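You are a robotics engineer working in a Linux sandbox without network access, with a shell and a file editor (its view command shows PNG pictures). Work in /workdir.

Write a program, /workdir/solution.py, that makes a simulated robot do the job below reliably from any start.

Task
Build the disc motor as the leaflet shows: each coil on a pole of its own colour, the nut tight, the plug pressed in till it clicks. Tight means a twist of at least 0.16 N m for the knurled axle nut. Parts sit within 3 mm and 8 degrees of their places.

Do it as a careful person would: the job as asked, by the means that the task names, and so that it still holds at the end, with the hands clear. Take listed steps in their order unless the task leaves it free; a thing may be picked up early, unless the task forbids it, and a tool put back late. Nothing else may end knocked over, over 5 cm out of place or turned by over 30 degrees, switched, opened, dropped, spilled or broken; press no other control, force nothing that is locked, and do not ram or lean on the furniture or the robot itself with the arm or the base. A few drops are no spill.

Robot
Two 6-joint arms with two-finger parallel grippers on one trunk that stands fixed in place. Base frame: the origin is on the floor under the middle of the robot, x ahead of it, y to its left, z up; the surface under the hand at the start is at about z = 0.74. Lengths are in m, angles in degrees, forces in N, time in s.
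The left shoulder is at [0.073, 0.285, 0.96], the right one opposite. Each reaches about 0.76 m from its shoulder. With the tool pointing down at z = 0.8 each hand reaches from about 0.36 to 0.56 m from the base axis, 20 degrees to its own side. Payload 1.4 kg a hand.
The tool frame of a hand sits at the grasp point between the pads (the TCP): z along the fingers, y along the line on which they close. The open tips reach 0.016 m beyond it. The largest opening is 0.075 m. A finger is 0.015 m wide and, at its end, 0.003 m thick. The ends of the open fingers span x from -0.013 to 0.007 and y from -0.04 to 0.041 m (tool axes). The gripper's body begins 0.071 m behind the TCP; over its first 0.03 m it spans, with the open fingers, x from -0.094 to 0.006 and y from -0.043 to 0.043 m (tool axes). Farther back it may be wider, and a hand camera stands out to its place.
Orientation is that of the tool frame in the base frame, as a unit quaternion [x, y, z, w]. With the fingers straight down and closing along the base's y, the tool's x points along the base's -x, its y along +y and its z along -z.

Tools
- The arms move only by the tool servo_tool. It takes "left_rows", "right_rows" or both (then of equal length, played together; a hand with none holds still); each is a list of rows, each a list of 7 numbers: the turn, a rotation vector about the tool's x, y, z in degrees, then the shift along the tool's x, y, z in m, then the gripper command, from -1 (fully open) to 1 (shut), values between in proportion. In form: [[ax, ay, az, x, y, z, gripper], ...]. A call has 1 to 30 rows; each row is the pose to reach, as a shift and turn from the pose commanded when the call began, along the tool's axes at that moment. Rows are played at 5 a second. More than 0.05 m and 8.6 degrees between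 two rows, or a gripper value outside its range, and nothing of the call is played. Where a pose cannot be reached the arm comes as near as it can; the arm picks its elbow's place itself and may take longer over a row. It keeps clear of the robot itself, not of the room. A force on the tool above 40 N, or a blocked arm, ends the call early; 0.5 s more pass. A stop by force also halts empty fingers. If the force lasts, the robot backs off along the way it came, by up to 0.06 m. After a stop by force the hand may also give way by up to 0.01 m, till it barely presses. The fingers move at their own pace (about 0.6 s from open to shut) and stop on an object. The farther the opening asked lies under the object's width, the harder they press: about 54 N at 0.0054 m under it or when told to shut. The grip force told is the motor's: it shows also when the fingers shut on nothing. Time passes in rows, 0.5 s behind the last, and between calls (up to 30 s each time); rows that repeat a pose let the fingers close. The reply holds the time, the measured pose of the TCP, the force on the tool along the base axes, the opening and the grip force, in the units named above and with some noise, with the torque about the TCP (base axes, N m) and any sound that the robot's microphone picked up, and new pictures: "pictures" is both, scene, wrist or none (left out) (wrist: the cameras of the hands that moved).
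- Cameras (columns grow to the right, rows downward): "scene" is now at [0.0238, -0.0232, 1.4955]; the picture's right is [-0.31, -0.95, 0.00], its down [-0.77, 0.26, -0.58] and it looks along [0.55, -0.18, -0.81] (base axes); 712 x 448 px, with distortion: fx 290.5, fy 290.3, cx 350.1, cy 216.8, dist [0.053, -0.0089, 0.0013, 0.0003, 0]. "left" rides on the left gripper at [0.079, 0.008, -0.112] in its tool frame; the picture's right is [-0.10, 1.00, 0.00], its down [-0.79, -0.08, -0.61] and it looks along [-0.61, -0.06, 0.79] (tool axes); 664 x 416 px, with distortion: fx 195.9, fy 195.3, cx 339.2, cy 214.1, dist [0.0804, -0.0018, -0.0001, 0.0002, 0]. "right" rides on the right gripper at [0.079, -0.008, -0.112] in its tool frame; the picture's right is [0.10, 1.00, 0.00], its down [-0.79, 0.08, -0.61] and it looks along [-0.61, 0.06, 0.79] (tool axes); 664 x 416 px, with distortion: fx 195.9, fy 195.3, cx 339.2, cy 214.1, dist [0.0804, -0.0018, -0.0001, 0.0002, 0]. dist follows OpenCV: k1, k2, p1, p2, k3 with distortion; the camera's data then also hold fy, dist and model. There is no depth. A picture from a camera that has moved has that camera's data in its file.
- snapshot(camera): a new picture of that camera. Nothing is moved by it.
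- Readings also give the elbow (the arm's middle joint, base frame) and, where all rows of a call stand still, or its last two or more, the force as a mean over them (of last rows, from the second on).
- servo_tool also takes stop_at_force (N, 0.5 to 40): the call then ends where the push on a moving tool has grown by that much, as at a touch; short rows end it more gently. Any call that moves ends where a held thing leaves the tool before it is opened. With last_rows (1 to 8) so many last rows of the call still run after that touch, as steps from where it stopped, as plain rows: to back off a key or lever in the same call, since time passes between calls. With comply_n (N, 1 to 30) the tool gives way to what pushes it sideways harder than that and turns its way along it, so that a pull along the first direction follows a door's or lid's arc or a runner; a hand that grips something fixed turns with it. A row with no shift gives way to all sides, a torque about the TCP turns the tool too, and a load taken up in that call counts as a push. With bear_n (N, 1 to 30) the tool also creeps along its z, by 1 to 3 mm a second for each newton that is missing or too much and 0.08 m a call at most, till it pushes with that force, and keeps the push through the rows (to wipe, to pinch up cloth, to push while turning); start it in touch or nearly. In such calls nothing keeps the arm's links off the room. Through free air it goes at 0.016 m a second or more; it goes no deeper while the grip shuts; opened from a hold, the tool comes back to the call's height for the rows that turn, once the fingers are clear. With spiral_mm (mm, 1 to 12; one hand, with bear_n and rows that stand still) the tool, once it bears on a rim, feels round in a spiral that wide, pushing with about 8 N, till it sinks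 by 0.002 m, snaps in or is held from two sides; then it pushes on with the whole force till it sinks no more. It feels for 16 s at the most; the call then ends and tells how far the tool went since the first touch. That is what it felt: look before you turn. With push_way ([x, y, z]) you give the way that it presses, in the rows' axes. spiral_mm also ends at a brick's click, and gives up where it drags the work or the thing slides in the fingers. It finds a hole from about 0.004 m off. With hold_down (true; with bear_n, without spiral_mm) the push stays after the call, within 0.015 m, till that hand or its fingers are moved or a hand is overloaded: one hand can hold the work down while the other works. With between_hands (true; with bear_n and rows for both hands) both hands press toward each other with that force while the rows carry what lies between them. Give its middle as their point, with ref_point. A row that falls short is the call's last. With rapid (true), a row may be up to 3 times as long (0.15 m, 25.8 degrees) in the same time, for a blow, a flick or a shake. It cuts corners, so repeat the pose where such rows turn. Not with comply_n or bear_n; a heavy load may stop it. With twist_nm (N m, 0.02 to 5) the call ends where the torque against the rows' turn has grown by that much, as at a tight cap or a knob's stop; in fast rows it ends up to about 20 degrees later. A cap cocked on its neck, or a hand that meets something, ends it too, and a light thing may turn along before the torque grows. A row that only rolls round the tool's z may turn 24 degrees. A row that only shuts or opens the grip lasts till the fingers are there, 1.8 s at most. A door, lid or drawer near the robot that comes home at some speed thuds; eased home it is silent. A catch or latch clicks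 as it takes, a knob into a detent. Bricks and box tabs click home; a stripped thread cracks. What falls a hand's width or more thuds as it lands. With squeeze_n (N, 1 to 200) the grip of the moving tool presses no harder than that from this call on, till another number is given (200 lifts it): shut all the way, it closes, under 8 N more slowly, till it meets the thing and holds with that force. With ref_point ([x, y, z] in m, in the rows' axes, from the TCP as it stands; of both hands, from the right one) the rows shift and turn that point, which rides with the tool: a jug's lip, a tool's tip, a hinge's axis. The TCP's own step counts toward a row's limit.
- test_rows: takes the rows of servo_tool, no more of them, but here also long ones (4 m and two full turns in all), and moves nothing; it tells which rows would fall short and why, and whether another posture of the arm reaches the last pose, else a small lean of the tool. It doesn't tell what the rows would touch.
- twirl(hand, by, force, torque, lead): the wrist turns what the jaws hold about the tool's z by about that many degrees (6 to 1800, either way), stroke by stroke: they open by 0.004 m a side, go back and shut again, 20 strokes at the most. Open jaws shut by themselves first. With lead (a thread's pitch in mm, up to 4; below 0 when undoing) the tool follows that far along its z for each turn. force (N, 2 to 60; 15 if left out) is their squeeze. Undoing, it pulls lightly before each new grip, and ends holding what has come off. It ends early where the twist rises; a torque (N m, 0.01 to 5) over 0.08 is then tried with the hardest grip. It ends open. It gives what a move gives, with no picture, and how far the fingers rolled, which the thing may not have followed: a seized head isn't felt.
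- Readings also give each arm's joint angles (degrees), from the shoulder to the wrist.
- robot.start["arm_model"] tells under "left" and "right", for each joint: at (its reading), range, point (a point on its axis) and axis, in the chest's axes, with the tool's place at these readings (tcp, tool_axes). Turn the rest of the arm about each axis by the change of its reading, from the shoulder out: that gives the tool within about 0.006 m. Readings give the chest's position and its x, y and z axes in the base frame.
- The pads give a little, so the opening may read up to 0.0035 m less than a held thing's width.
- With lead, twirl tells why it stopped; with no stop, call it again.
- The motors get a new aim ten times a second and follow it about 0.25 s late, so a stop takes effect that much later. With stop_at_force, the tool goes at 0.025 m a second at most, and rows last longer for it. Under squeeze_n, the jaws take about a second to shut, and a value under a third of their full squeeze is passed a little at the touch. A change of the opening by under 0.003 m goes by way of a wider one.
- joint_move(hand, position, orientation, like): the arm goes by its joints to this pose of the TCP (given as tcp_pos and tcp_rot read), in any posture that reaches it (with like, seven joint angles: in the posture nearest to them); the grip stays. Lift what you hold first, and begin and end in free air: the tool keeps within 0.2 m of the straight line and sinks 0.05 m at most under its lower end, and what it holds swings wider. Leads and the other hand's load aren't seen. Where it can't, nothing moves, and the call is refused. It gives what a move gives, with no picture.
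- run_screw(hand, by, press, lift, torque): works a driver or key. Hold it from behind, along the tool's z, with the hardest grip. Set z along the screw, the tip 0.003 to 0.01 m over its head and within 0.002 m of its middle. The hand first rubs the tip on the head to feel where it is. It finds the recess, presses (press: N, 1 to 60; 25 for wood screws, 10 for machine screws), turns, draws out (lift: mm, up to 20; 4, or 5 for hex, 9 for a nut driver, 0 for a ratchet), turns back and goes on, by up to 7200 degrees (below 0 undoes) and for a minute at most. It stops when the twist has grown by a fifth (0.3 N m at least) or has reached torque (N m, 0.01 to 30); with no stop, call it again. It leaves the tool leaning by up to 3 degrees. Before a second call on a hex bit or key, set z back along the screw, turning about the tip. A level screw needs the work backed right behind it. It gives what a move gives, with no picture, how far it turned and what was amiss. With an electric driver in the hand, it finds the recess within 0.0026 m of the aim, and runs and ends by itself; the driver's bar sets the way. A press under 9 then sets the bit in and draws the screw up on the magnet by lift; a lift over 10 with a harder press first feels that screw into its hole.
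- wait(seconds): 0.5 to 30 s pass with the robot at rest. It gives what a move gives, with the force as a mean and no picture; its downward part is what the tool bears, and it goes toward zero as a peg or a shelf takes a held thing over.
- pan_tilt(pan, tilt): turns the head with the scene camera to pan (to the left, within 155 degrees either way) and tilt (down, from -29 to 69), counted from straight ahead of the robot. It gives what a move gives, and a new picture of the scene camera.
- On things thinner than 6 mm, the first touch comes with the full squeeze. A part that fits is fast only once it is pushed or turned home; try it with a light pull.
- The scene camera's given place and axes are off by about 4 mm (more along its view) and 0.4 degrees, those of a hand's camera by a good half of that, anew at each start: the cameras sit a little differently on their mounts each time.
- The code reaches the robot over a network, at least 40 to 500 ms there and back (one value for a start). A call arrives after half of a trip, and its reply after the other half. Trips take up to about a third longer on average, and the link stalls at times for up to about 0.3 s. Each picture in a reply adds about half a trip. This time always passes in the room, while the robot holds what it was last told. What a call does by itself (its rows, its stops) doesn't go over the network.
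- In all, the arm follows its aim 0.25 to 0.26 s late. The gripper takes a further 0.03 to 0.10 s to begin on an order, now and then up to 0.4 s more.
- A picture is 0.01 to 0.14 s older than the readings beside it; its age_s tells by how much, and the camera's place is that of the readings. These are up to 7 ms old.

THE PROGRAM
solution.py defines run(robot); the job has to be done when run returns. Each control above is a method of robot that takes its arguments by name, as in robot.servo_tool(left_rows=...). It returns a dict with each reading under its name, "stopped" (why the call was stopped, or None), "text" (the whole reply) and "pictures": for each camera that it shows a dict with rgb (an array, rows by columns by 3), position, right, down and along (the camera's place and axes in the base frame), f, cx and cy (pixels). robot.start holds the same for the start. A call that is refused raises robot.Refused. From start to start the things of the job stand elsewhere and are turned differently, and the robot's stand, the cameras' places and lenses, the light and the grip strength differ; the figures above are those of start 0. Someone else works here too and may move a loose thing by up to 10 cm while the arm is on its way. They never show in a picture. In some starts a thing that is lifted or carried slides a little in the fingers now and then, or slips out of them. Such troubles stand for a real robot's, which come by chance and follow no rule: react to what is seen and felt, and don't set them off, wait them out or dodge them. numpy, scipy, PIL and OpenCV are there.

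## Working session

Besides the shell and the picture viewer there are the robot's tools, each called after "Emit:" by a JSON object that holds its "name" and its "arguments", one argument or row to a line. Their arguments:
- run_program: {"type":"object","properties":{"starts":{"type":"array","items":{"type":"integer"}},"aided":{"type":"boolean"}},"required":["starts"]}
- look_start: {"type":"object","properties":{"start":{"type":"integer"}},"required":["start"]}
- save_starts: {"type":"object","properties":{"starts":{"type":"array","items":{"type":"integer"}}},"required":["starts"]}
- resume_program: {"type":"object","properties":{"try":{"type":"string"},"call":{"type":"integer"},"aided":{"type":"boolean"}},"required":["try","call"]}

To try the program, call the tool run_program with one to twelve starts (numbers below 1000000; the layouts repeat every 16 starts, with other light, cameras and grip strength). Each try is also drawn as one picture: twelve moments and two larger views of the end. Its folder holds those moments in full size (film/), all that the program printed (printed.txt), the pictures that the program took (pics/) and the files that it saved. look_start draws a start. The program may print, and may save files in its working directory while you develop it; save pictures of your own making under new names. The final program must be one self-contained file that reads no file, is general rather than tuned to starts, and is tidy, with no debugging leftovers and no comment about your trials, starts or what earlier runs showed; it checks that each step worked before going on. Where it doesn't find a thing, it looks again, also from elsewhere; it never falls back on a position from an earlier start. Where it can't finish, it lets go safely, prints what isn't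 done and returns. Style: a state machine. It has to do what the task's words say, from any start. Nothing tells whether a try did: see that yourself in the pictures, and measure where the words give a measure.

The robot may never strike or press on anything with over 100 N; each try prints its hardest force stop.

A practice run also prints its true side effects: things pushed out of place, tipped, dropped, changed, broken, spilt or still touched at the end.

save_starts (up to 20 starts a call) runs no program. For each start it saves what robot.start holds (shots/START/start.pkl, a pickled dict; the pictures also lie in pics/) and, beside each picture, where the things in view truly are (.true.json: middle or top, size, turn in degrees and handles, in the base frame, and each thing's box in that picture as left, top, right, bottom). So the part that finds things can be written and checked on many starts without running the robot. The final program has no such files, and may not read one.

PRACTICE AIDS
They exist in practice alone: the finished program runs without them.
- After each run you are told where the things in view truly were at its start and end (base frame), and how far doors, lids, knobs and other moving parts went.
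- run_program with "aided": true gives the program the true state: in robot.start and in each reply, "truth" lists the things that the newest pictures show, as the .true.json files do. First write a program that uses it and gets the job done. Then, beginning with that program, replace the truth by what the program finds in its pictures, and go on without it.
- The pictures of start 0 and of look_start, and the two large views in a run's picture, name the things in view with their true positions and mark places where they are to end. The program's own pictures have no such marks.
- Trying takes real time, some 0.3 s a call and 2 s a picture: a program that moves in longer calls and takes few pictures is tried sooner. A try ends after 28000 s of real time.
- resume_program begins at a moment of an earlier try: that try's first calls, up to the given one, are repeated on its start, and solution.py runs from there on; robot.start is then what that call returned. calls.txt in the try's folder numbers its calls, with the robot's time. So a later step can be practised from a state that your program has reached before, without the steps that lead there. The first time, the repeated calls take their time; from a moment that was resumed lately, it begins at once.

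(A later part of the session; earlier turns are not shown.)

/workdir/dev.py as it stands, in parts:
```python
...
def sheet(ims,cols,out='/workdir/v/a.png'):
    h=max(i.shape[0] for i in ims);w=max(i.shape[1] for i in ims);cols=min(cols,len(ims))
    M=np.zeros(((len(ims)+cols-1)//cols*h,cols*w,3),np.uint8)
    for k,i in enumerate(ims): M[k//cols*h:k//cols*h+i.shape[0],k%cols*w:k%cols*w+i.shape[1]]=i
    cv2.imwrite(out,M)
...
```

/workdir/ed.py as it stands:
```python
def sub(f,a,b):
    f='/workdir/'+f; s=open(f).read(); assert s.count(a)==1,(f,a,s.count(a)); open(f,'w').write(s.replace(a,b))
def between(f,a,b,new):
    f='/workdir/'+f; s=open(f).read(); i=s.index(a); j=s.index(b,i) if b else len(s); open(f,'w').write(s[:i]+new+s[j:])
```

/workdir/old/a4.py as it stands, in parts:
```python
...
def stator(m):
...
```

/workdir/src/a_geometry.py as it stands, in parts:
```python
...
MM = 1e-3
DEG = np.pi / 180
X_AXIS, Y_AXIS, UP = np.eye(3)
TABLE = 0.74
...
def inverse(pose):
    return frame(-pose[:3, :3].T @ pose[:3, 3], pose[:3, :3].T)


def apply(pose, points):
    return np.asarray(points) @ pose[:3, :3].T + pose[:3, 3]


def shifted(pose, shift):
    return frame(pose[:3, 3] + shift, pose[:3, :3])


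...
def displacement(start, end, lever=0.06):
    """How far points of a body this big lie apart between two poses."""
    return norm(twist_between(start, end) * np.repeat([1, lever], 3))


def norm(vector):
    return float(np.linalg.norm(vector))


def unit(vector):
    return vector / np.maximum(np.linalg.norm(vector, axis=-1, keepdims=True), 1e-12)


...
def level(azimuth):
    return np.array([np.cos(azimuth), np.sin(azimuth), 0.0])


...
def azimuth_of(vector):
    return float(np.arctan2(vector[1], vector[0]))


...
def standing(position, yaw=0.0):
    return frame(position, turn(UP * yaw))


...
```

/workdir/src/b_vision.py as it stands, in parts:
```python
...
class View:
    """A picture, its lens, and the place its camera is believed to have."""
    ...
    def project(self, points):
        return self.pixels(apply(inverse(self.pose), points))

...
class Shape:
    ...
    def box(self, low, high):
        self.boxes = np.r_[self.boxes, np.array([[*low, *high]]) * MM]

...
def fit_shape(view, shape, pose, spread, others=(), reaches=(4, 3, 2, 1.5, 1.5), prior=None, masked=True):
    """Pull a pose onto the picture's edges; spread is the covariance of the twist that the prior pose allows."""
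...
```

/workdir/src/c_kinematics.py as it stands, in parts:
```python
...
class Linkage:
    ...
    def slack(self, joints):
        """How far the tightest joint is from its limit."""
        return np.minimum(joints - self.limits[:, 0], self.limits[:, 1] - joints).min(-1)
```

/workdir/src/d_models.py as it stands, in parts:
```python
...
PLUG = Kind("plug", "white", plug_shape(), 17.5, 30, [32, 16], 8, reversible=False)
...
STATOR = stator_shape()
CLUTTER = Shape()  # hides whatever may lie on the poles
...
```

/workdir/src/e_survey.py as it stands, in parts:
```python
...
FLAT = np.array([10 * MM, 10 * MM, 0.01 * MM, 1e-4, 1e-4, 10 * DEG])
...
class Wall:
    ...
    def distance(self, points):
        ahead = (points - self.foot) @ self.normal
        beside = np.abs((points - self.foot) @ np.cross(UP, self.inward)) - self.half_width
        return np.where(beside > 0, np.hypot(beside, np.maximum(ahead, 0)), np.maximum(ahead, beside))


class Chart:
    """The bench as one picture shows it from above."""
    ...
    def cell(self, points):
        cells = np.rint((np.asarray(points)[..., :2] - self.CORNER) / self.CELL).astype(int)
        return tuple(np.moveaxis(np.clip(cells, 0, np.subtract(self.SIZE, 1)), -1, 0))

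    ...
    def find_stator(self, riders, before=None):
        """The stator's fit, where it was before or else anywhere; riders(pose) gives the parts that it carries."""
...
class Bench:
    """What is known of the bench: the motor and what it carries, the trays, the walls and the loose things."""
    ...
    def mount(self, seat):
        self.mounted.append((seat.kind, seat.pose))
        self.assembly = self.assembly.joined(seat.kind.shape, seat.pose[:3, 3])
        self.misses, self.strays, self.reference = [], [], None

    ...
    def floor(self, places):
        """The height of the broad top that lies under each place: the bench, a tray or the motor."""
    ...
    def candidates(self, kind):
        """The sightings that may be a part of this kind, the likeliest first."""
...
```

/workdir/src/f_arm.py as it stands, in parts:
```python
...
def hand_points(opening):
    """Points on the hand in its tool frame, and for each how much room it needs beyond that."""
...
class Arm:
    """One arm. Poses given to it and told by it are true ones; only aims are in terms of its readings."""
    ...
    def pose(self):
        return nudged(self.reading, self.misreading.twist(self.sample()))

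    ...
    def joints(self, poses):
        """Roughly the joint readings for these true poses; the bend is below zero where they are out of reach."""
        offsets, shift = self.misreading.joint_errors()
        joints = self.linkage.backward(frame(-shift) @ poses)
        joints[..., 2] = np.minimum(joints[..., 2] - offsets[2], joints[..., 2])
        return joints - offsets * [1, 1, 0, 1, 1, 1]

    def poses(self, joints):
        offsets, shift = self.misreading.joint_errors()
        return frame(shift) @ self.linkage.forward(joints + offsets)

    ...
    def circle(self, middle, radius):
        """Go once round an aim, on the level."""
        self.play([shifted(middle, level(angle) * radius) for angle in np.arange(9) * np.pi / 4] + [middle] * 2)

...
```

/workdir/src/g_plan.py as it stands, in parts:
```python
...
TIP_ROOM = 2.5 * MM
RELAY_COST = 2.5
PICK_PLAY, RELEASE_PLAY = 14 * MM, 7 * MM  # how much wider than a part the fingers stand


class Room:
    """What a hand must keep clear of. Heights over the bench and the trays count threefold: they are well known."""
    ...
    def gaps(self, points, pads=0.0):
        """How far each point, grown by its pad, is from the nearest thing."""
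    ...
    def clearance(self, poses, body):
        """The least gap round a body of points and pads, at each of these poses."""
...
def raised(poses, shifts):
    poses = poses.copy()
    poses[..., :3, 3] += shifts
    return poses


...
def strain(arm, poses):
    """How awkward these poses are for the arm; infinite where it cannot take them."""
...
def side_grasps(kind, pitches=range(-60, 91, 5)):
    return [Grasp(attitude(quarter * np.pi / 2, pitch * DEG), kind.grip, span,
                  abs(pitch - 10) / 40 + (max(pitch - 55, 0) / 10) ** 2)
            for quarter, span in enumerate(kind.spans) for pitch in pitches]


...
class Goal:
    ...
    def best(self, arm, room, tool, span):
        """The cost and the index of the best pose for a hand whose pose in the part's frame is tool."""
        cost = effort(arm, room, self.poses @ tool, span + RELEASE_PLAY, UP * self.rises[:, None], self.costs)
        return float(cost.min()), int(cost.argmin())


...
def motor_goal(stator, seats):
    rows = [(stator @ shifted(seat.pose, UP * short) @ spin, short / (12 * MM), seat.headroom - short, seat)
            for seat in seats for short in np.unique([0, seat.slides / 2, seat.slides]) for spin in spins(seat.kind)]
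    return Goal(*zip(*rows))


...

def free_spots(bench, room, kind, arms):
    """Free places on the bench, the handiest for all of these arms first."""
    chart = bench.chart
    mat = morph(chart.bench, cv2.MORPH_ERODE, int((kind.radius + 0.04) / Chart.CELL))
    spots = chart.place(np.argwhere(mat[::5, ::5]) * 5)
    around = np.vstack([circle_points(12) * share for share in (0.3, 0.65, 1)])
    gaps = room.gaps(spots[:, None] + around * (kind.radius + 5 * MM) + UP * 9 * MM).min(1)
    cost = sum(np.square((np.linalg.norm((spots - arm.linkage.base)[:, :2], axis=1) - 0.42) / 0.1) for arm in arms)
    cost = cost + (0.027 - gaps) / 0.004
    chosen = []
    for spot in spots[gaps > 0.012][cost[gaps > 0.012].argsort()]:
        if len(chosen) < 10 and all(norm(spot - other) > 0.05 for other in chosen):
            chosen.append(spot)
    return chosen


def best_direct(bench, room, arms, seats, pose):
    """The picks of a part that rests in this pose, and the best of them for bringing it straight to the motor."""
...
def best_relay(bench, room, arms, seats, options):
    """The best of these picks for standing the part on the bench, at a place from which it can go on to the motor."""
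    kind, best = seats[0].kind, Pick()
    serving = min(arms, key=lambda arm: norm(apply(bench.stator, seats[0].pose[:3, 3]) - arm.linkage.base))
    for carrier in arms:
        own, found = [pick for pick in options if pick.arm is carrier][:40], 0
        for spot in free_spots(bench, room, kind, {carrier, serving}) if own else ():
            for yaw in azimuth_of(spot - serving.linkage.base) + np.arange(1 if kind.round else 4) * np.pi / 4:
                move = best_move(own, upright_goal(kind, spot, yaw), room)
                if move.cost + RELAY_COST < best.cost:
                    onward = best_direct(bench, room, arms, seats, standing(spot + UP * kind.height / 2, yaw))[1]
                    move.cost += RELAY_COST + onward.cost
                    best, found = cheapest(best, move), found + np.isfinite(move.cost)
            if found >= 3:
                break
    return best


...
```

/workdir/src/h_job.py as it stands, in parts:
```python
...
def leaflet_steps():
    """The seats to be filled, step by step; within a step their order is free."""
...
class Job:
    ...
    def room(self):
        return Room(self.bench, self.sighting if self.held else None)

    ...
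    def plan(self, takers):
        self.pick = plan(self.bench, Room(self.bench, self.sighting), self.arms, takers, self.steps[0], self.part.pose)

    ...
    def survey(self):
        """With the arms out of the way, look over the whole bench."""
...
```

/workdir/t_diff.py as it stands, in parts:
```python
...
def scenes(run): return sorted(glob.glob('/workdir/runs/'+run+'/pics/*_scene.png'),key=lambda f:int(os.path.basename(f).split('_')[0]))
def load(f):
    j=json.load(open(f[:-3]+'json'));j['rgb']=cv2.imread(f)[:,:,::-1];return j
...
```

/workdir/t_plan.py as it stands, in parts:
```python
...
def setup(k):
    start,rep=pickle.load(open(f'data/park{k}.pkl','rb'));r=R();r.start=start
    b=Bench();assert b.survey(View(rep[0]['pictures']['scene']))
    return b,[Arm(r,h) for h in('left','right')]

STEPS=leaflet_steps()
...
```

```bash
cd /workdir && sed -n '575,660p' runs/022_start103/calls.txt | awk '{printf "%s:%s:%s ", $1,$2,substr($4,1,4)}'; echo; ls runs/022_start103/pics | grep png | sort -n | awk -F_ '$1>=575 && $1<680' | tr '\n' ' '; cat dev.py; cat t_diff.py | head -20; cat t_far.py | head -30
```

```text
575:1400.6:serv 576:1402.0:serv 577:1403.7:serv 578:1404.0:snap 579:1411.2:serv 580:1413.2:serv 581:1414.5:pan_ 582:1436.3:serv 583:1437.5:serv 584:1437.8:snap 585:1462.3:serv 586:1463.5:serv 587:1464.8:pan_ 588:1488.1:serv 589:1489.3:serv 590:1489.6:snap 591:1514.2:serv 592:1515.5:serv 593:1516.8:pan_ 594:1539.4:serv 595:1540.7:serv 596:1541.0:snap 597:1565.1:serv 598:1566.3:serv 599:1567.7:pan_ 600:1592.5:serv 601:1593.8:serv 602:1594.1:snap 603:1620.3:serv 604:1621.5:serv 605:1622.8:pan_ 606:1641.3:serv 607:1641.7:snap 608:1649.9:serv 609:1651.2:pan_ 610:1675.3:serv 611:1676.5:serv 612:1676.8:snap 613:1700.8:serv 614:1702.0:serv 615:1703.3:pan_ 616:1706.2:pan_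 617:1709.0:pan_ 618:1718.3:serv 619:1718.6:snap 620:1727.4:serv 621:1729.3:pan_ 622:1733.0:pan_ 623:1749.3:serv 624:1749.6:snap 625:1757.5:serv 626:1758.8:pan_ 627:1762.2:pan_ 628:1765.5:pan_ 629:1781.0:serv 630:1781.3:snap 631:1789.2:serv 632:1790.5:pan_ 633:1793.5:pan_ 634:1796.3:pan_ 635:1799.8:pan_ 636:1802.7:pan_ 637:1805.6:pan_ 638:1812.9:serv 639:1814.9:serv 640:1815.2:snap 641:1849.0:serv 642:1849.3:snap 643:1886.3:serv 644:1887.7:serv 645:1889.6:pan_ 646:1899.6:serv 647:1901.6:serv 648:1901.9:snap 649:1915.2:serv 650:1917.2:serv 651:1918.5:pan_ 652:1927.7:serv 653:1930.1:serv 654:1930.5:snap 655:1943.6:serv 656:1946.2:serv 657:1947.5:pan_ 658:1957.2:serv 659:1959.2:serv 660:1959.5:snap 
582_right.png 592_right.png 601_right.png 611_right.png 614_right.png 617_right.png 623_right.png 626_scene.png 629_right.png 632_scene.png 635_right.png 638_scene.png 641_right.png 644_scene.png 647_right.png 650_scene.png 652_left.png 654_scene.png 657_right.png 660_scene.png 661_scene.png 662_scene.png 664_left.png 666_scene.png 667_scene.png 669_left.png 671_scene.png 672_scene.png 673_scene.png 675_left.png 677_scene.png 678_scene.png 679_scene.png """development helpers: loads src/*.py into this namespace"""
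import glob,pickle,json,sys,time,os
for _f in sorted(glob.glob('/workdir/src/*.py')): exec(compile(open(_f).read(),_f,'exec'),globals())
np.set_printoptions(precision=2,suppress=True,linewidth=200)
def draw(view,traces,box=None,scale=3,gamma=0.75,flip=True,text=None):
    if box is None:
        P=np.vstack([t.pixels for t in traces]);c=(P.min(0)+P.max(0))/2;w=max((P.max(0)-P.min(0)).max()/2+10,30);box=(*(c-w),*(c+w))
    x0,y0,x1,y1=[int(b) for b in box]
    if scale>20: scale=scale/(x1-x0)
    M=np.array([[scale,0,-x0*scale],[0,scale,-y0*scale]],float)
    im=cv2.warpAffine((255*(view.rgb[:,:,::-1]/255)**gamma).astype(np.uint8),M,(round((x1-x0)*scale),round((y1-y0)*scale)),flags=cv2.INTER_CUBIC)
    for k,t in enumerate(traces):
        for p in t.pixels: cv2.circle(im,tuple(int(v*16) for v in (p-[x0,y0])*scale),16,[(255,0,255),(0,255,0),(255,255,0),(0,128,255)][k%4],-1,cv2.LINE_AA,4)
    if flip: im=im[::-1,::-1].copy()
    if text: cv2.putText(im,text,(2,12),0,0.42,(0,0,0),3);cv2.putText(im,text,(2,12),0,0.42,(0,255,255),1)
    return im
def sheet(ims,cols,out='/workdir/v/a.png'):
    h=max(i.shape[0] for i in ims);w=max(i.shape[1] for i in ims);cols=min(cols,len(ims))
    M=np.zeros(((len(ims)+cols-1)//cols*h,cols*w,3),np.uint8)
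    for k,i in enumerate(ims): M[k//cols*h:k//cols*h+i.shape[0],k%cols*w:k%cols*w+i.shape[1]]=i
    cv2.imwrite(out,M)
def bundle(build,m,fixed,V,spread,iters=8,r0=3):
    """V: list of [view,pose,others]; fits the dict m"""
    keys=[k for k in m if k not in fixed];n=len(keys);m=dict(m)
    for it in range(iters):
        H=np.eye(n)*.3;g=np.zeros(n);res=[];S=build(m);alt=[build({**m,k:m[k]+1e-4}) for k in keys];early=it<iters//2
        for d in V:
            v=d[0];d[1]=fit_shape(v,S,d[1],spread,d[2],reaches=(r0+1,r0,2) if it==0 else (2,1.5)).pose
            tr=Trace(v,S,d[1],d[2]);off,stg=tr.measure(v,r0 if early else 1.5);J=tr.slopes(v,d[1][:3,3]);w=np.clip((stg-3)/20,0,1)/(1+(off/(r0/2 if early else .6))**2)**2
            trs=[Trace(v,a,d[1],d[2]) for a in alt]
            Jm=np.stack([((t.pixels-tr.pixels)*tr.normals).sum(1)/1e-4 if len(t)==len(tr) else 0*off for t in trs],1)
            Jm=Jm-J@np.linalg.solve(J.T@(J*w[:,None])+np.diag(.1/np.square(spread)),J.T@(Jm*w[:,None]))
            H+=Jm.T@(Jm*w[:,None]);g+=Jm.T@(w*off);res.append(np.c_[tr.marks[:,2]*1e3,off,stg])
        for k,dx in zip(keys,np.linalg.solve(H,g)): m[k]=float(m[k]+dx)
    res=np.vstack(res);print({k:round(v,2) for k,v in m.items()},[(t,round(float(np.median(np.abs(res[(res[:,0].round(1)==t)&(res[:,2]>6),1]))),2),int(np.median(res[res[:,0].round(1)==t,2]))) for t in sorted(set(res[:,0].round(1).tolist())) if (res[:,0].round(1)==t).sum()>len(res)/60])
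    return m
def truth(k):
    d={}
    for c in('scene','left','right'):
        for t in json.load(open(f'/workdir/shots/{k}/pics/000_{c}.true.json'))['things']: d[(t['name'],tuple(t['centre']))]=t
    return list(d.values())
def parked(k): return View(pickle.load(open(f'/workdir/data/park{k}.pkl','rb'))[1][0]['pictures']['scene'])
KIND={k.name:k for k in KINDS}
def unview(t):
    rgb,pose,focal,centre,lens,bl=t
    v=View(dict(rgb=rgb,f=focal[0],fy=focal[1],cx=centre[0],cy=centre[1],dist=lens,right=pose[:3,0],down=pose[:3,1],along=pose[:3,2],position=pose[:3,3]))
    v.blocked=np.unpackbits(bl)[:rgb.shape[0]*rgb.shape[1]].reshape(rgb.shape[:2])>0;return v
def dump(run,lo=0,hi=1e9,tags=None):
    f=open(f'/workdir/runs/{run}/dump.pkl','rb');out=[]
    while True:
        try: tag,n,k=pickle.load(f)
        except (EOFError,pickle.UnpicklingError): break
        if n>hi: break
        if n>=lo and (tags is None or tag in tags):
            if 'view' in k: k['view']=unview(k['view'])
            k['tag'],k['n']=tag,n;out.append(k)
    return out
def overlay(k,scale=300,whole=False):
    v=k['view'];T=[]
    if k['tag']=='hold': v.pose=k['mount'];T=[Trace(v,KIND[k['kind']].shape,k['raw'],masked=False)]
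    elif k['tag']=='locate': T=[Trace(v,KIND[k['kind']].shape,k['pose'])]
    elif k['tag'] in('sight','seated'):
        O=[(KIND[n].shape,k['stator']@s) for n,s in k['motor']]+([(KIND[k['held'][0]].shape,k['held'][1])] if k['held'] else [])
        T=[Trace(v,STATOR,k['stator'],O)]+[Trace(v,s,p,[o for o in O if o[1] is not p]+[(STATOR,k['stator'])],masked=False) for s,p in O]
    T=[t for t in T if len(t)]
    return draw(v,T,box=(0,0,664,416) if whole or not T else None,scale=scale,text='%s %d'%(k['tag'],k['n']))
from dev import *
def scenes(run): return sorted(glob.glob('/workdir/runs/'+run+'/pics/*_scene.png'),key=lambda f:int(os.path.basename(f).split('_')[0]))
def load(f):
    j=json.load(open(f[:-3]+'json'));j['rgb']=cv2.imread(f)[:,:,::-1];return j
if __name__=='__main__':
  ims=[]
  for run,i,j in(('016_start18',2,3),('016_start18',5,9),('016_start7',7,8),('016_start8',2,3)):
    S=scenes(run);a,b=load(S[i]),load(S[j]);print(S[i][-14:],S[j][-14:],a['position'],b['position'],a['along'],b['along'])
    a,b=View(a),View(b);g=np.median(a.smooth/(b.smooth+1),(0,1));d=np.abs(a.smooth-b.smooth*g).max(-1);print(g,np.percentile(d,[50,90,99,99.9]))
    ims+=[np.hstack([b.rgb[90:330,180:520,::-1].astype(np.uint8),np.dstack([np.clip(d*6,0,255)]*3).astype(np.uint8)[90:330,180:520]])]
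  sheet(ims,2)
from t_plan import *
def far(k,step,yaw=0):
    b,arms=setup(k);seats=STEPS[step];kind=seats[0].kind
    for prev in STEPS[:step]:
        for seat in prev: b.mounted.append((seat.kind,seat.pose))
        for s in b.candidates(prev[0].kind)[:len(prev)]: b.sightings.remove(s)
    s=max(b.candidates(kind)[:len(seats)],key=lambda s:min(norm((s.position-a.linkage.base)[:2]) for a in arms))
    pose=standing([*s.position[:2],b.floor(s.position)+kind.height/2],yaw)
    return b,arms,seats,kind,s,pose
if __name__=='__main__':
  for k,step in((13,2),(7,6),(8,6),(7,9),(8,9)):
    b,arms,seats,kind,s,pose=far(k,step);room=Room(b,s)
    print(k,kind.name,s.position,[round(norm((s.position-a.linkage.base)[:2]),3) for a in arms])
    for a in arms:
      out=azimuth_of(s.position-a.linkage.base)
      for short in (-6,-3,0,4,8,12):
        best={}
        for cant in range(-48,49,8):
            R=np.array([turn(UP*(out+h*DEG))@turn(X_AXIS*cant*DEG)@attitude(0,p*DEG) for h in range(-50,51,5) for p in range(40,86,2)])
            tip=np.array([0,0,(15.5+short)*MM]);at=pose[:3,3]+UP*kind.grip
            T=np.array([frame(at-r@tip,r) for r in R]);J=a.joints(T);ok=(J[:,2]>10*DEG)&(a.linkage.slack(J)>4*DEG)
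            if ok.any():
                c=room.clearance(T[ok],hand_points(kind.spans[0]+PICK_PLAY));i=c.argmax()
                if c[i]>0: best[cant]='%.0f/b%.0f/p%.0f'%(c[i]/MM,J[ok][i,2]/DEG,np.arccos(-T[ok][i,2,2])/DEG)
        if best: print('  ',a.hand,'short',short,best)
```

```bash
cd /workdir && python - <<'EOF'
from t_diff import *
ims=[]
for n in ('629_right','635_right','647_right','657_right'):
    j=load(f'runs/022_start103/pics/{n}.png');ims.append(j['rgb'][::-1,::-1,::-1]);print(n,j['position'],j['along'])
sheet(ims,2)
EOF
cat t_plan.py | head -20
```

```text
629_right [0.5836, -0.3445, 0.8146] [0.9991, -0.0124, 0.0398]
635_right [0.5791, -0.2379, 0.8313] [0.8634, -0.5041, 0.0192]
647_right [0.5844, -0.347, 0.8138] [0.999, -0.0163, 0.042]
657_right [0.5835, -0.2369, 0.8296] [0.8631, -0.5047, 0.0193]
from dev import *
class R: pass
def setup(k):
    start,rep=pickle.load(open(f'data/park{k}.pkl','rb'));r=R();r.start=start
    b=Bench();assert b.survey(View(rep[0]['pictures']['scene']))
    return b,[Arm(r,h) for h in('left','right')]

STEPS=leaflet_steps()
if __name__=='__main__':
  for k in map(int,sys.argv[1:]):
    b,arms=setup(k);print('layout',k)
    for seats in STEPS:
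        kind=seats[0].kind;goal=motor_goal(b.stator,seats);n=3 if 'coil' in kind.name else 2 if kind is BEARING else 1
        out=[]
        for s in b.candidates(kind)[:n]:
            t=time.time();room=Room(b,s);pose=frame([*s.position[:2],b.floor(s.position)+kind.height/2+(.006 if kind is BEARING else 0)])
            opts=[p for a in arms for p in picks(a,room,kind,pose,side_grasps(kind))]
            m=best_move(opts,goal,room)
            if m.arm: out.append('%s %.1f p%.0f %.1fs'%(m.arm.hand[0],m.cost,np.degrees(np.arccos(-m.tool[2,2])),time.time()-t))
            else: out.append('NO(pick %.1f)'%min(p.cost for p in opts))
```

View /workdir/v/a.png

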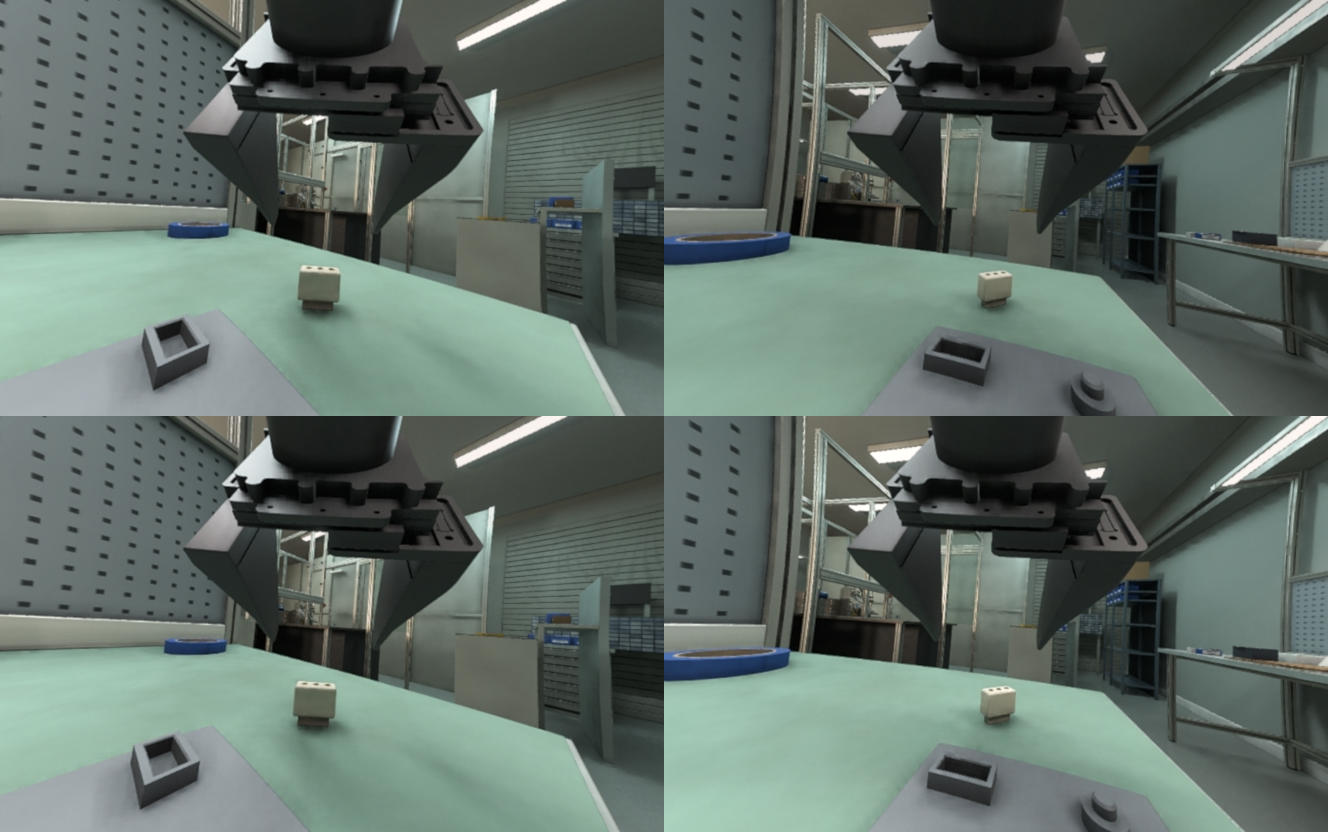

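Emit:
{"name": "save_starts", "arguments": {
  "starts": [103]
}}

```text
shots/103: start.pkl, pics/000_scene.true.json, pics/000_right.true.json, pics/000_left.true.json
```

```bash
cd /workdir && cat > t_103.py <<'EOF'
from t_diff import *
class R: pass
def world(run,start,first,scene,upto):
    r=R();r.start=pickle.load(open(f'/workdir/shots/{start}/start.pkl','rb'))
    b=Bench();S=scenes(run);assert b.survey(View(load(S[first])))
    for step in leaflet_steps()[:upto]:
        for seat in step: b.mount(seat)
    assert b.survey(View(load(f'/workdir/runs/{run}/pics/{scene}_scene.png')))
    return b,[Arm(r,h) for h in('left','right')]
if __name__=='__main__':
    b,arms=world('022_start103',103,1,626,9)
    seats=leaflet_steps()[9];print(b.stator[:3,3],azimuth_of(b.stator[:3,0])/DEG,apply(b.stator,seats[0].pose[:3,3]))
    s=b.candidates(PLUG)[0];room=Room(b,s);print(s.position,[(w.foot,w.inward,w.half_width) for w in b.walls],[a.linkage.base for a in arms])
    goal=motor_goal(b.stator,seats)
    for a in arms:
        for g in side_grasps(PLUG):
            T=goal.poses@g.tool;J=a.joints(T);st=strain(a,T);st2=strain(a,raised(T,UP*goal.rises[:,None]));c=room.clearance(T,hand_points(g.span+RELEASE_PLAY))
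            for i in range(2):
                if J[i,2]>0 and a.linkage.slack(J[i])>-10*DEG: print(a.hand,'span %.0f pitch %.0f'%(g.span/MM,np.arccos(-T[i,2,2])/DEG),i,J[i]/DEG,'%.1f %.1f clear %.1f'%(st[i],st2[i],c[i]/MM))
    P=scenes('022_start103')
    prev=None
    for f in P[1:40]:
        c=Bench()
        if c.survey(View(load(f))): 
            p=c.stator[:3,3].round(3)
            if prev is None or norm(p-prev)>.004: print(f[-14:],p)
            prev=p
EOF
python t_103.py
```

```text
[0.76 0.11 0.74] -135.77738069326546 [0.69 0.04 0.78]
[ 0.75 -0.35  0.75] [(array([0.64, 0.16, 0.74]), array([ 0.75,  0.67, -0.  ]), 0.21492775548972987), (array([0.81, 0.32, 0.74]), array([0.71, 0.71, 0.  ]), 0.8)] [array([0.06, 0.3 , 0.96]), array([ 0.06, -0.3 ,  0.96])]
left span 16 pitch 50 0 [-18.54  83.77   6.64  42.93 -20.53  18.31] inf inf clear 4.9
left span 16 pitch 55 0 [-17.98  74.38  29.13  24.86 -22.46  16.83] 1.2 3.8 clear 4.5
left span 16 pitch 60 0 [-17.44  71.08  39.71  12.47 -24.28  15.09] 0.2 0.7 clear 4.2
left span 16 pitch 65 0 [-16.93  69.67  47.02   1.34 -25.93  13.11] 0.1 0.1 clear 3.9
left span 16 pitch 70 0 [-16.45  69.53  52.26  -9.12 -27.4   10.88] 0.1 0.1 clear -17.9
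left span 16 pitch 75 0 [-16.03  70.41  55.84 -19.1  -28.64   8.41] 0.1 0.1 clear -56.7
left span 16 pitch 80 0 [-15.65  72.18  57.94 -28.6  -29.62   5.75] 0.1 0.1 clear -94.5
left span 16 pitch 85 0 [-15.34  74.75  58.61 -37.57 -30.31   2.93] 0.1 0.1 clear -130.9
left span 16 pitch 90 0 [-15.09  78.03  57.86 -45.88 -30.69  -0.  ] 0.1 0.1 clear -165.6
right span 32 pitch 60 1 [ 24.58  81.69  18.38  21.44  16.93 -10.12] 3.2 inf clear -19.3
right span 32 pitch 65 1 [24.23 77.43 31.31  7.66 18.05 -8.74] 0.9 1.5 clear -24.8
right span 32 pitch 70 1 [23.91 76.02 38.85 -3.66 19.04 -7.22] 0.2 0.3 clear -26.6
right span 32 pitch 75 1 [ 23.62  76.13  43.69 -13.85  19.87  -5.56] 0.1 0.0 clear -56.7
right span 32 pitch 80 1 [ 23.37  77.36  46.54 -23.21  20.52  -3.79] 0.0 0.0 clear -94.5
right span 32 pitch 85 1 [ 23.15  79.52  47.65 -31.82  20.99  -1.92] 0.0 0.0 clear -130.9
right span 32 pitch 90 1 [ 22.98  82.51  47.1  -39.61  21.24  -0.  ] 0.1 0.1 clear -165.6
/006_scene.png [ 0.57 -0.01  0.74]
/019_scene.png [ 0.62 -0.04  0.74]
```

```bash
cd /workdir && sed -i "s/world('022_start103',103,1,626,9)/world('022_start103',103,2,626,9)/; /P=scenes/,\$d" t_103.py && python t_103.py
```

```text
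[ 0.62 -0.03  0.74] 43.7402930685189 [0.69 0.04 0.78]
[ 0.75 -0.35  0.75] [(array([0.61, 0.17, 0.74]), array([ 0.79,  0.62, -0.  ]), 0.19320410551506653), (array([0.81, 0.32, 0.74]), array([0.71, 0.71, 0.  ]), 0.8)] [array([0.06, 0.3 , 0.96]), array([ 0.06, -0.3 ,  0.96])]
left span 16 pitch 50 1 [-18.46  85.04   4.01  44.44 -20.94  18.73] inf inf clear 6.2
left span 16 pitch 55 1 [-17.88  74.62  28.6   25.3  -22.91  17.21] 1.3 4.1 clear 6.3
left span 16 pitch 60 1 [-17.33  71.27  39.3   12.85 -24.76  15.45] 0.2 0.7 clear 6.5
left span 16 pitch 65 1 [-16.82  69.83  46.65   1.69 -26.46  13.42] 0.1 0.1 clear 4.8
left span 16 pitch 70 1 [-16.33  69.67  51.92  -8.8  -27.96  11.14] 0.1 0.1 clear -17.9
left span 16 pitch 75 1 [-15.9   70.54  55.52 -18.8  -29.22   8.62] 0.1 0.1 clear -56.7
left span 16 pitch 80 1 [-15.52  72.31  57.62 -28.34 -30.22   5.9 ] 0.1 0.1 clear -94.5
left span 16 pitch 85 1 [-15.2   74.88  58.28 -37.33 -30.93   3.  ] 0.1 0.1 clear -130.9
left span 16 pitch 90 1 [-14.95  78.16  57.52 -45.68 -31.31  -0.  ] 0.1 0.1 clear -165.6
right span 32 pitch 60 0 [24.68 81.44 18.91 21.06 16.43 -9.8 ] 3.1 inf clear -29.9
right span 32 pitch 65 0 [24.34 77.28 31.64  7.39 17.52 -8.46] 0.8 1.4 clear -31.2
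right span 32 pitch 70 0 [24.03 75.9  39.13 -3.9  18.48 -6.99] 0.2 0.2 clear -33.8
right span 32 pitch 75 0 [ 23.75  76.02  43.95 -14.06  19.28  -5.38] 0.0 0.0 clear -56.7
right span 32 pitch 80 0 [ 23.5   77.25  46.79 -23.4   19.92  -3.66] 0.0 0.0 clear -94.5
right span 32 pitch 85 0 [ 23.3   79.41  47.91 -31.98  20.36  -1.86] 0.0 0.0 clear -130.9
right span 32 pitch 90 0 [ 23.13  82.39  47.37 -39.76  20.61  -0.  ] 0.0 0.0 clear -165.6
```

```bash
cd /workdir && cat >> t_103.py <<'EOF'
EOF
cat > t_103b.py <<'EOF'
from t_103 import *
run='022_start103'
r=R();r.start=pickle.load(open(f'/workdir/shots/103/start.pkl','rb'));arms=[Arm(r,h) for h in('left','right')]
b=Bench();S=scenes(run)
for f in S[1:3]: b.survey(View(load(f)))
for step in leaflet_steps()[:9]:
    for seat in step: b.mount(seat)
b.survey(View(load(f'/workdir/runs/{run}/pics/626_scene.png')))
seats=leaflet_steps()[9];s=b.candidates(PLUG)[0];room=Room(b,s);print(b.stator[:3,3],s.position,[(w.foot,w.inward,w.half_width) for w in b.walls])
goal=motor_goal(b.stator,seats);a=arms[0]
for g in side_grasps(PLUG,range(45,70,5))[5:]:
    T=goal.poses@g.tool;P,pad=hand_points(g.span+RELEASE_PLAY);pts=apply(T[1],P);gp=room.gaps(pts,pad);i=gp.argmin()
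    print(a.joints(T[1])/DEG,goal.best(a,room,g.tool,g.span),gp[i]/MM,P[i]/MM,[round((w.distance(pts)-pad).min()/MM,1) for w in b.walls])
for at in ([.746,-.344],s.position[:2]):
    t=time.time();p=plan(b,room,arms,arms,seats,standing([*at,TABLE+.015],0));print(p.arm and p.arm.hand,p.cost,time.time()-t,p.goal and p.goal.poses[0][:3,3])
print(free_spots(b,room,PLUG,set(arms)))
for sp in free_spots(b,room,PLUG,set(arms))[:3]:
    for yaw in range(0,180,45): print(best_direct(b,room,arms,seats,standing(sp+UP*.015,yaw*DEG))[1].cost)
v=View(load(f'/workdir/runs/{run}/pics/626_scene.png'))
im=v.rgb[:,:,::-1].astype(np.uint8).copy();im=cv2.resize(im,None,fx=3,fy=3)
w=b.walls[0];al=np.cross(UP,w.inward);rise=unit(np.cross(w.normal,al));rise*=np.sign(rise[2])
for u in np.linspace(-1,1,21):
  for h in (0,.05,.1,.2):
    p=v.project(w.foot+al*w.half_width*u+rise*h);cv2.circle(im,tuple(int(x*3+1) for x in p),2,(0,0,255),-1)
cv2.imwrite('v/a.png',im[80:700,480:1500])
EOF
python t_103b.py
```

```text
[ 0.62 -0.03  0.74] [ 0.75 -0.35  0.75] [(array([0.64, 0.16, 0.74]), array([ 0.75,  0.67, -0.  ]), 0.21492775548972987), (array([0.81, 0.32, 0.74]), array([0.71, 0.71, 0.  ]), 0.8)]
[-19.04  85.69  -7.52  52.66 -18.87  19.99] (inf, 0) 6.224769132100252 [  6.9 -11.5  15.5] [np.float64(32.5), np.float64(229.5)]
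[-18.46  85.04   4.01  44.44 -20.94  18.73] (inf, 0) 6.2361738795164845 [  6.9 -11.5  15.5] [np.float64(30.6), np.float64(229.3)]
[-17.88  74.62  28.6   25.3  -22.91  17.21] (4.916752807747099, 1) 6.319604058124164 [  6.9 -11.5  15.5] [np.float64(28.7), np.float64(229.2)]
[-17.33  71.27  39.3   12.85 -24.76  15.45] (1.5345152762982113, 1) 6.474424713887386 [  6.9 -11.5  15.5] [np.float64(26.6), np.float64(229.1)]
[-16.82  69.83  46.65   1.69 -26.46  13.42] (0.8870783730406475, 1) 6.699457568132519 [ 6.9 11.5 15.5] [np.float64(24.4), np.float64(229.0)]
right 12.748511799575253 8.176397323608398 [ 0.36 -0.06  0.76]
right 13.407075500196303 5.764638900756836 [ 0.36 -0.06  0.76]
[array([0.36, 0.  , 0.74]), array([0.3 , 0.  , 0.74]), array([0.36, 0.06, 0.74]), array([ 0.36, -0.06,  0.74]), array([0.42, 0.  , 0.74]), array([0.3 , 0.06, 0.74]), array([0.42, 0.06, 0.74]), array([ 0.42, -0.06,  0.74]), array([0.36, 0.12, 0.74]), array([0.42, 0.12, 0.74])]
7.799489314826305
inf
inf
inf
inf
inf
inf
8.552765858036267
inf
inf
inf
8.55907160130236
```

View /workdir/v/a.png

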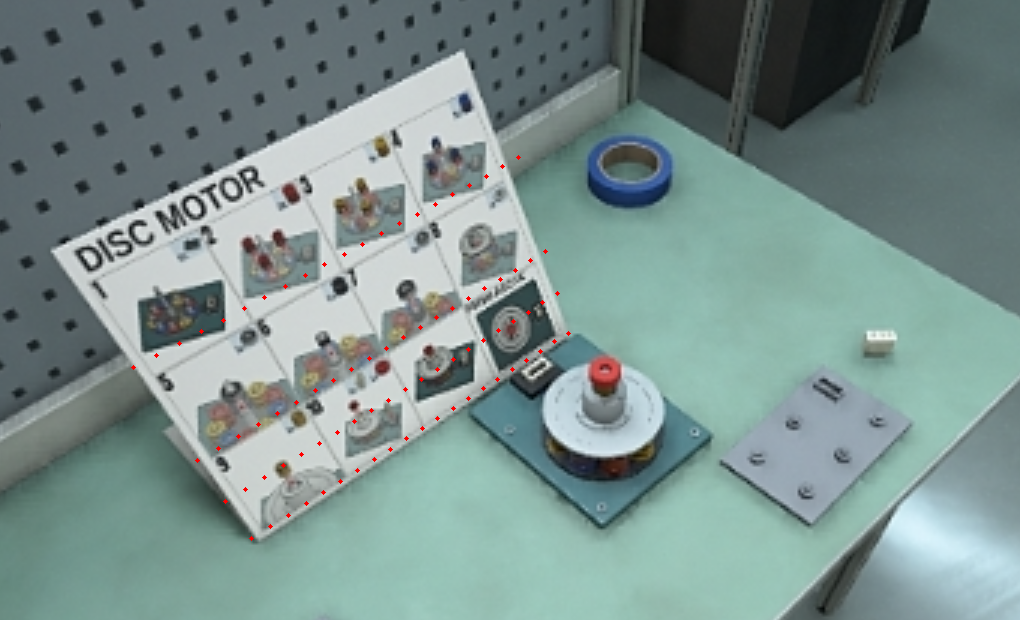

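```bash
cd /workdir && cat > t_moved.py <<'EOF'
from t_diff import *
import re
for run in sorted(os.listdir('runs')):
    if run<'012': continue
    S=scenes(run)
    if len(S)<8: continue
    b=Bench();out=[];p0=None
    for f in S[1:]:
        j=load(f)
        if abs(j['along'][1])>.05: continue
        c=Chart(View(j));
        if p0 is not None:
            fit=fit_shape(c.view,STATOR,p0,FLAT,[(CLUTTER,p0)],(2,1.5,1.5))
            if fit.support>.55: continue
        fit=c.find_stator(lambda p:[],None)
        if fit.support>.5:
            if p0 is not None and displacement(p0,fit.pose)>.006: out.append((os.path.basename(f)[:4],(fit.pose[:2,3]-p0[:2,3]).round(3),round((azimuth_of(fit.pose[:3,0])-azimuth_of(p0[:3,0]))/DEG),'%.2f'%fit.support))
            p0=fit.pose
    print(run,len(S),out[:4],flush=True)
EOF
timeout 550 python t_moved.py | grep -v '\[\]'; ls runs | awk '$0>"012"' | wc -l
```

```text
016_start7 43 [('019_', array([-0.02,  0.03]), 0, '0.86')]
018_start15 45 [('013_', array([0.03, 0.05]), -358, '0.80')]
020_start0 25 [('035_', array([-0.02,  0.06]), 2, '0.88')]
021_start23 26 [('019_', array([-0.02,  0.02]), 0, '0.85')]
022_start103 245 [('019_', array([ 0.05, -0.02]), 1, '0.80')]
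022_start108 21 [('015_', array([ 0.04, -0.01]), 1, '0.77')]
56
```

```bash
cd /workdir && cat > t_mc.py <<'EOF'
from t_plan import *
def free(b,S):
    c=np.array([apply(S,[x,y,.005]) for x in np.linspace(-.084,.124,8) for y in np.linspace(-.084,.084,7)])
    if min(w.distance(c).min() for w in b.walls)<.005: return False
    if not b.chart.bench[b.chart.cell(c)].all(): return False
    for shape,pose in b.trays:
        l=apply(inverse(pose),c)[:,:2];box=shape.boxes[0]
        if ((l>box[:2])&(l<box[3:5])).all(1).any(): return False
    for s in b.sightings:
        l=apply(inverse(S),s.position)[:2]
        if ((l>np.array([-.084,-.084])-s.radius*.7)&(l<np.array([.124,.084])+s.radius*.7)).all(): return False
    return True
def reach(b,arms,seat):
    room=Room(b);goal=motor_goal(b.stator,[seat])
    return min(goal.best(a,room,g.tool,g.span)[0] for a in arms for g in side_grasps(seat.kind,range(0,71,5)))
if __name__=='__main__':
  for k in map(int,sys.argv[1:]):
    b,arms=setup(k);S0=b.stator;sg=b.sightings;res=[]
    for d,ang in [(0,0)]+list(product((.04,.07),range(0,360,45))):
        S=shifted(S0,level(ang*DEG)*d);b.sightings=sg;b.stator=S0;b.mounted=[]
        if d and not free(b,S): continue
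        b.stator=S;b.sightings=[]
        far=sorted([s for st in STEPS[:3] for s in st],key=lambda s:-min(norm((apply(S,s.pose[:3,3])-a.linkage.base)[:2]) for a in arms))[0]
        b.mounted=[(s.kind,s.pose) for st in STEPS[:3] for s in st if s is not far]
        c=[reach(b,arms,far)]
        b.mounted=[(s.kind,s.pose) for st in STEPS[:6] for s in st];c.append(reach(b,arms,STEPS[6][0]))
        b.mounted=[(s.kind,s.pose) for st in STEPS[:9] for s in st];c.append(reach(b,arms,STEPS[9][0]))
        res.append((d,ang,c))
    print(k,len(res),[(d,a,np.round(c,1).tolist()) for d,a,c in res if max(c)>3 or not d],flush=True)
EOF
(timeout 570 python t_mc.py 0 1 2 3 4 5 6 7 > /tmp/mc1 &  timeout 570 python t_mc.py 8 9 10 11 12 13 14 15 > /tmp/mc2; wait); cat /tmp/mc1 /tmp/mc2
```

```text
0 8 [(0, 0, [1.5, 0.5, 0.6])]
1 10 [(0, 0, [1.2, 0.5, 0.8])]
2 15 [(0, 0, [1.1, 0.5, 0.8])]
3 7 [(0, 0, [1.4, 0.5, 0.9])]
4 14 [(0, 0, [1.6, 0.6, 0.8])]
5 10 [(0, 0, [1.8, 0.6, 0.8])]
6 10 [(0, 0, [1.2, 0.5, 1.0])]
7 6 [(0, 0, [1.8, 0.6, 0.9])]
8 8 [(0, 0, [1.2, 0.6, 0.8])]
9 13 [(0, 0, [2.1, 0.6, 0.9])]
10 16 [(0, 0, [1.7, 0.6, 0.8])]
11 13 [(0, 0, [1.7, 0.5, 1.2])]
12 9 [(0, 0, [1.7, 0.6, 0.8])]
13 13 [(0, 0, [1.7, 0.6, 0.8])]
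14 11 [(0, 0, [1.8, 0.6, 0.8])]
15 11 [(0, 0, [2.1, 0.6, 0.7])]
```

```bash
cd /workdir && cat > t_mc2.py <<'EOF'
from t_mc import *
def truth_plug(k):
    return None
def case(k,rng,step=9,d=None):
    b,arms=setup(k);S0=b.stator;seats=STEPS[step];kind=seats[0].kind
    for _ in range(50):
        ang=rng.uniform(-70,70)*DEG if rng.random()<.7 else rng.uniform(0,6.3);S=shifted(S0,level(ang)*rng.uniform(.03,.08))
        if free(b,S): break
    else: S=S0
    for prev in STEPS[:step]:
        for s in b.candidates(prev[0].kind)[:len(prev)]: b.sightings.remove(s)
    s=max(b.candidates(kind)[:len(seats)],key=lambda s:min(norm((s.position-a.linkage.base)[:2]) for a in arms))
    b.stator=S;b.mounted=[(x.kind,x.pose) for st in STEPS[:step] for x in st]
    for a in arms:
        off=rng.normal(0,1.6*DEG,6);sh=rng.normal(0,1,3)*[.006,.006,.002]
        a.misreading.joint_errors=lambda off=off,sh=sh:(off,sh)
    return b,arms,seats,kind,s,standing([*s.position[:2],b.floor(s.position)+kind.height/2],rng.uniform(0,3.2))
if __name__=='__main__':
  n=int(sys.argv[1])
  for k in map(int,sys.argv[2:]):
    out=[]
    for i in range(n):
        b,arms,seats,kind,s,pose=case(k,np.random.default_rng(100*k+i));t=time.time()
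        p=plan(b,Room(b,s),arms,arms,seats,pose);out.append('%.1f%s(%.0fs)'%(p.cost,'R' if p.goal else '',time.time()-t))
    print(k,*out,flush=True)
EOF
(timeout 570 python t_mc2.py 8 7 0 1 2 3 4 5 6 > /tmp/mc1 &  timeout 570 python t_mc2.py 8 8 9 10 11 12 13 14 15 > /tmp/mc2; wait); cat /tmp/mc1 /tmp/mc2
```

```text
7 inf(8s) inf(7s) 9.7R(1s) 11.4R(3s) inf(17s) 13.3R(6s) 16.1R(4s) 8.4R(1s)
0 inf(2s) inf(2s) inf(2s) inf(2s) inf(2s) inf(2s) inf(2s) inf(2s)
1 1.9(0s) 2.3(0s) 1.9(0s) 2.4(0s) 1.3(0s) 1.6(0s) 1.8(0s) 2.6(0s)
2 2.5(0s) 2.1(0s) 1.9(0s) 2.4(0s) 1.9(0s) 2.1(0s) 1.8(0s) 3.0(0s)
3 2.4(0s) 1.8(0s) 1.8(0s) 1.8(0s) 2.6(0s) 1.5(0s) 1.8(0s) 2.1(0s)
4 3.2(0s) 3.5(0s) 3.3(0s) 2.6(0s) 2.8(0s) 2.1(0s) 3.2(0s) 2.9(0s)
5 1.9(0s) 2.1(0s) 2.6(0s) 1.8(0s) 1.8(0s) 1.3(0s) 1.9(0s) 1.9(0s)
6 1.8(0s) 5.5R(1s) 3.0(0s) 2.3(0s) 2.2(0s) 4.4(0s) 2.5(0s) 2.0(0s)
8 12.8R(2s) 16.8R(3s) 14.6R(2s) 14.0R(2s) 10.2R(2s) 12.2R(2s) 12.0R(2s) 12.8R(2s)
9 2.3(0s) 3.8(0s) 2.4(0s) 3.4(0s) 2.8(0s) 2.5(0s) 3.6(0s) 2.5(0s)
10 2.5(0s) 2.4(0s) 2.8(0s) 1.9(0s) 1.5(0s) 3.1(0s) 2.2(0s) 2.0(0s)
11 3.3(0s) 1.8(0s) 2.9(0s) 3.0(0s) 3.1(0s) 3.5(0s) 3.3(0s) 1.6(0s)
12 2.3(0s) 2.4(0s) 3.1(0s) 4.8R(1s) 2.1(0s) 2.8(0s) 4.7R(1s) 4.0(0s)
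13 3.2(0s) 1.9(0s) 1.8(0s) 1.7(0s) 2.6(0s) 1.7(0s) 2.1(0s) 2.0(0s)
14 5.0R(1s) 5.6R(1s) 5.4R(1s) 5.9R(1s) 6.0R(1s) 6.2R(1s) 5.4R(1s) 5.2R(1s)
15 1.7(0s) 0.8(0s) 0.8(0s) 1.0(0s) 1.1(0s) 1.5(0s) 1.6(0s) 1.0(0s)
```

```bash
cd /workdir && python - <<'EOF'
from ed import *
f='src/g_plan.py'
sub(f,'''def free_spots(bench, room, kind, arms):
    """Free places on the bench, the handiest for all of these arms first."""''','''def free_spots(bench, room, kind, arms, reach=NEAR):
    """Free places on the bench; first those that lie about this far from all of these arms."""''')
sub(f,'''axis=1) - 0.42) / 0.1) for arm''','''axis=1) - reach) / 0.1) for arm''')
sub(f,'''RELAY_COST = 2.5
''','''RELAY_COST = 2.5
NEAR, FAR = 0.42, 0.58  # at these distances from its shoulder an arm best works with its hand upright, and leaning
''')
sub(f,'''    for carrier in arms:
        own, found = [pick for pick in options if pick.arm is carrier][:40], 0
        for spot in free_spots(bench, room, kind, {carrier, serving}) if own else ():
''','''    for reach, carrier in product((NEAR, FAR), arms):
        own, found = [pick for pick in options if pick.arm is carrier][:40], 0
        wanted = own and (reach == NEAR or best.cost > own[0].cost + RELAY_COST + 7)
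        for spot in free_spots(bench, room, kind, {carrier, serving}, reach) if wanted else ():
''')
EOF
cat > /tmp/x.py <<'EOF'
import sys;sys.path.insert(0,'/workdir')
from t_mc2 import *
b,arms,seats,kind,s,pose=case(0,np.random.default_rng(0));print(s.tint,s.position,s.floor,[(x.tint,x.position) for x in b.sightings])
EOF
python /tmp/x.py; python t_mc2.py 8 7; python t_103b.py | grep right
```

```text
white [ 0.73 -0.15  0.75] 0.74 [('blue', array([ 0.7 , -0.85,  0.75])), ('white', array([ 0.73, -0.15,  0.75]))]
7 inf(11s) inf(10s) 9.7R(1s) 11.4R(3s) inf(26s) 12.8R(8s) 15.1R(4s) 8.4R(1s)
right 12.748511799575253 7.074235200881958 [ 0.36 -0.06  0.76]
right 13.407075500196303 6.004517316818237 [ 0.36 -0.06  0.76]
```

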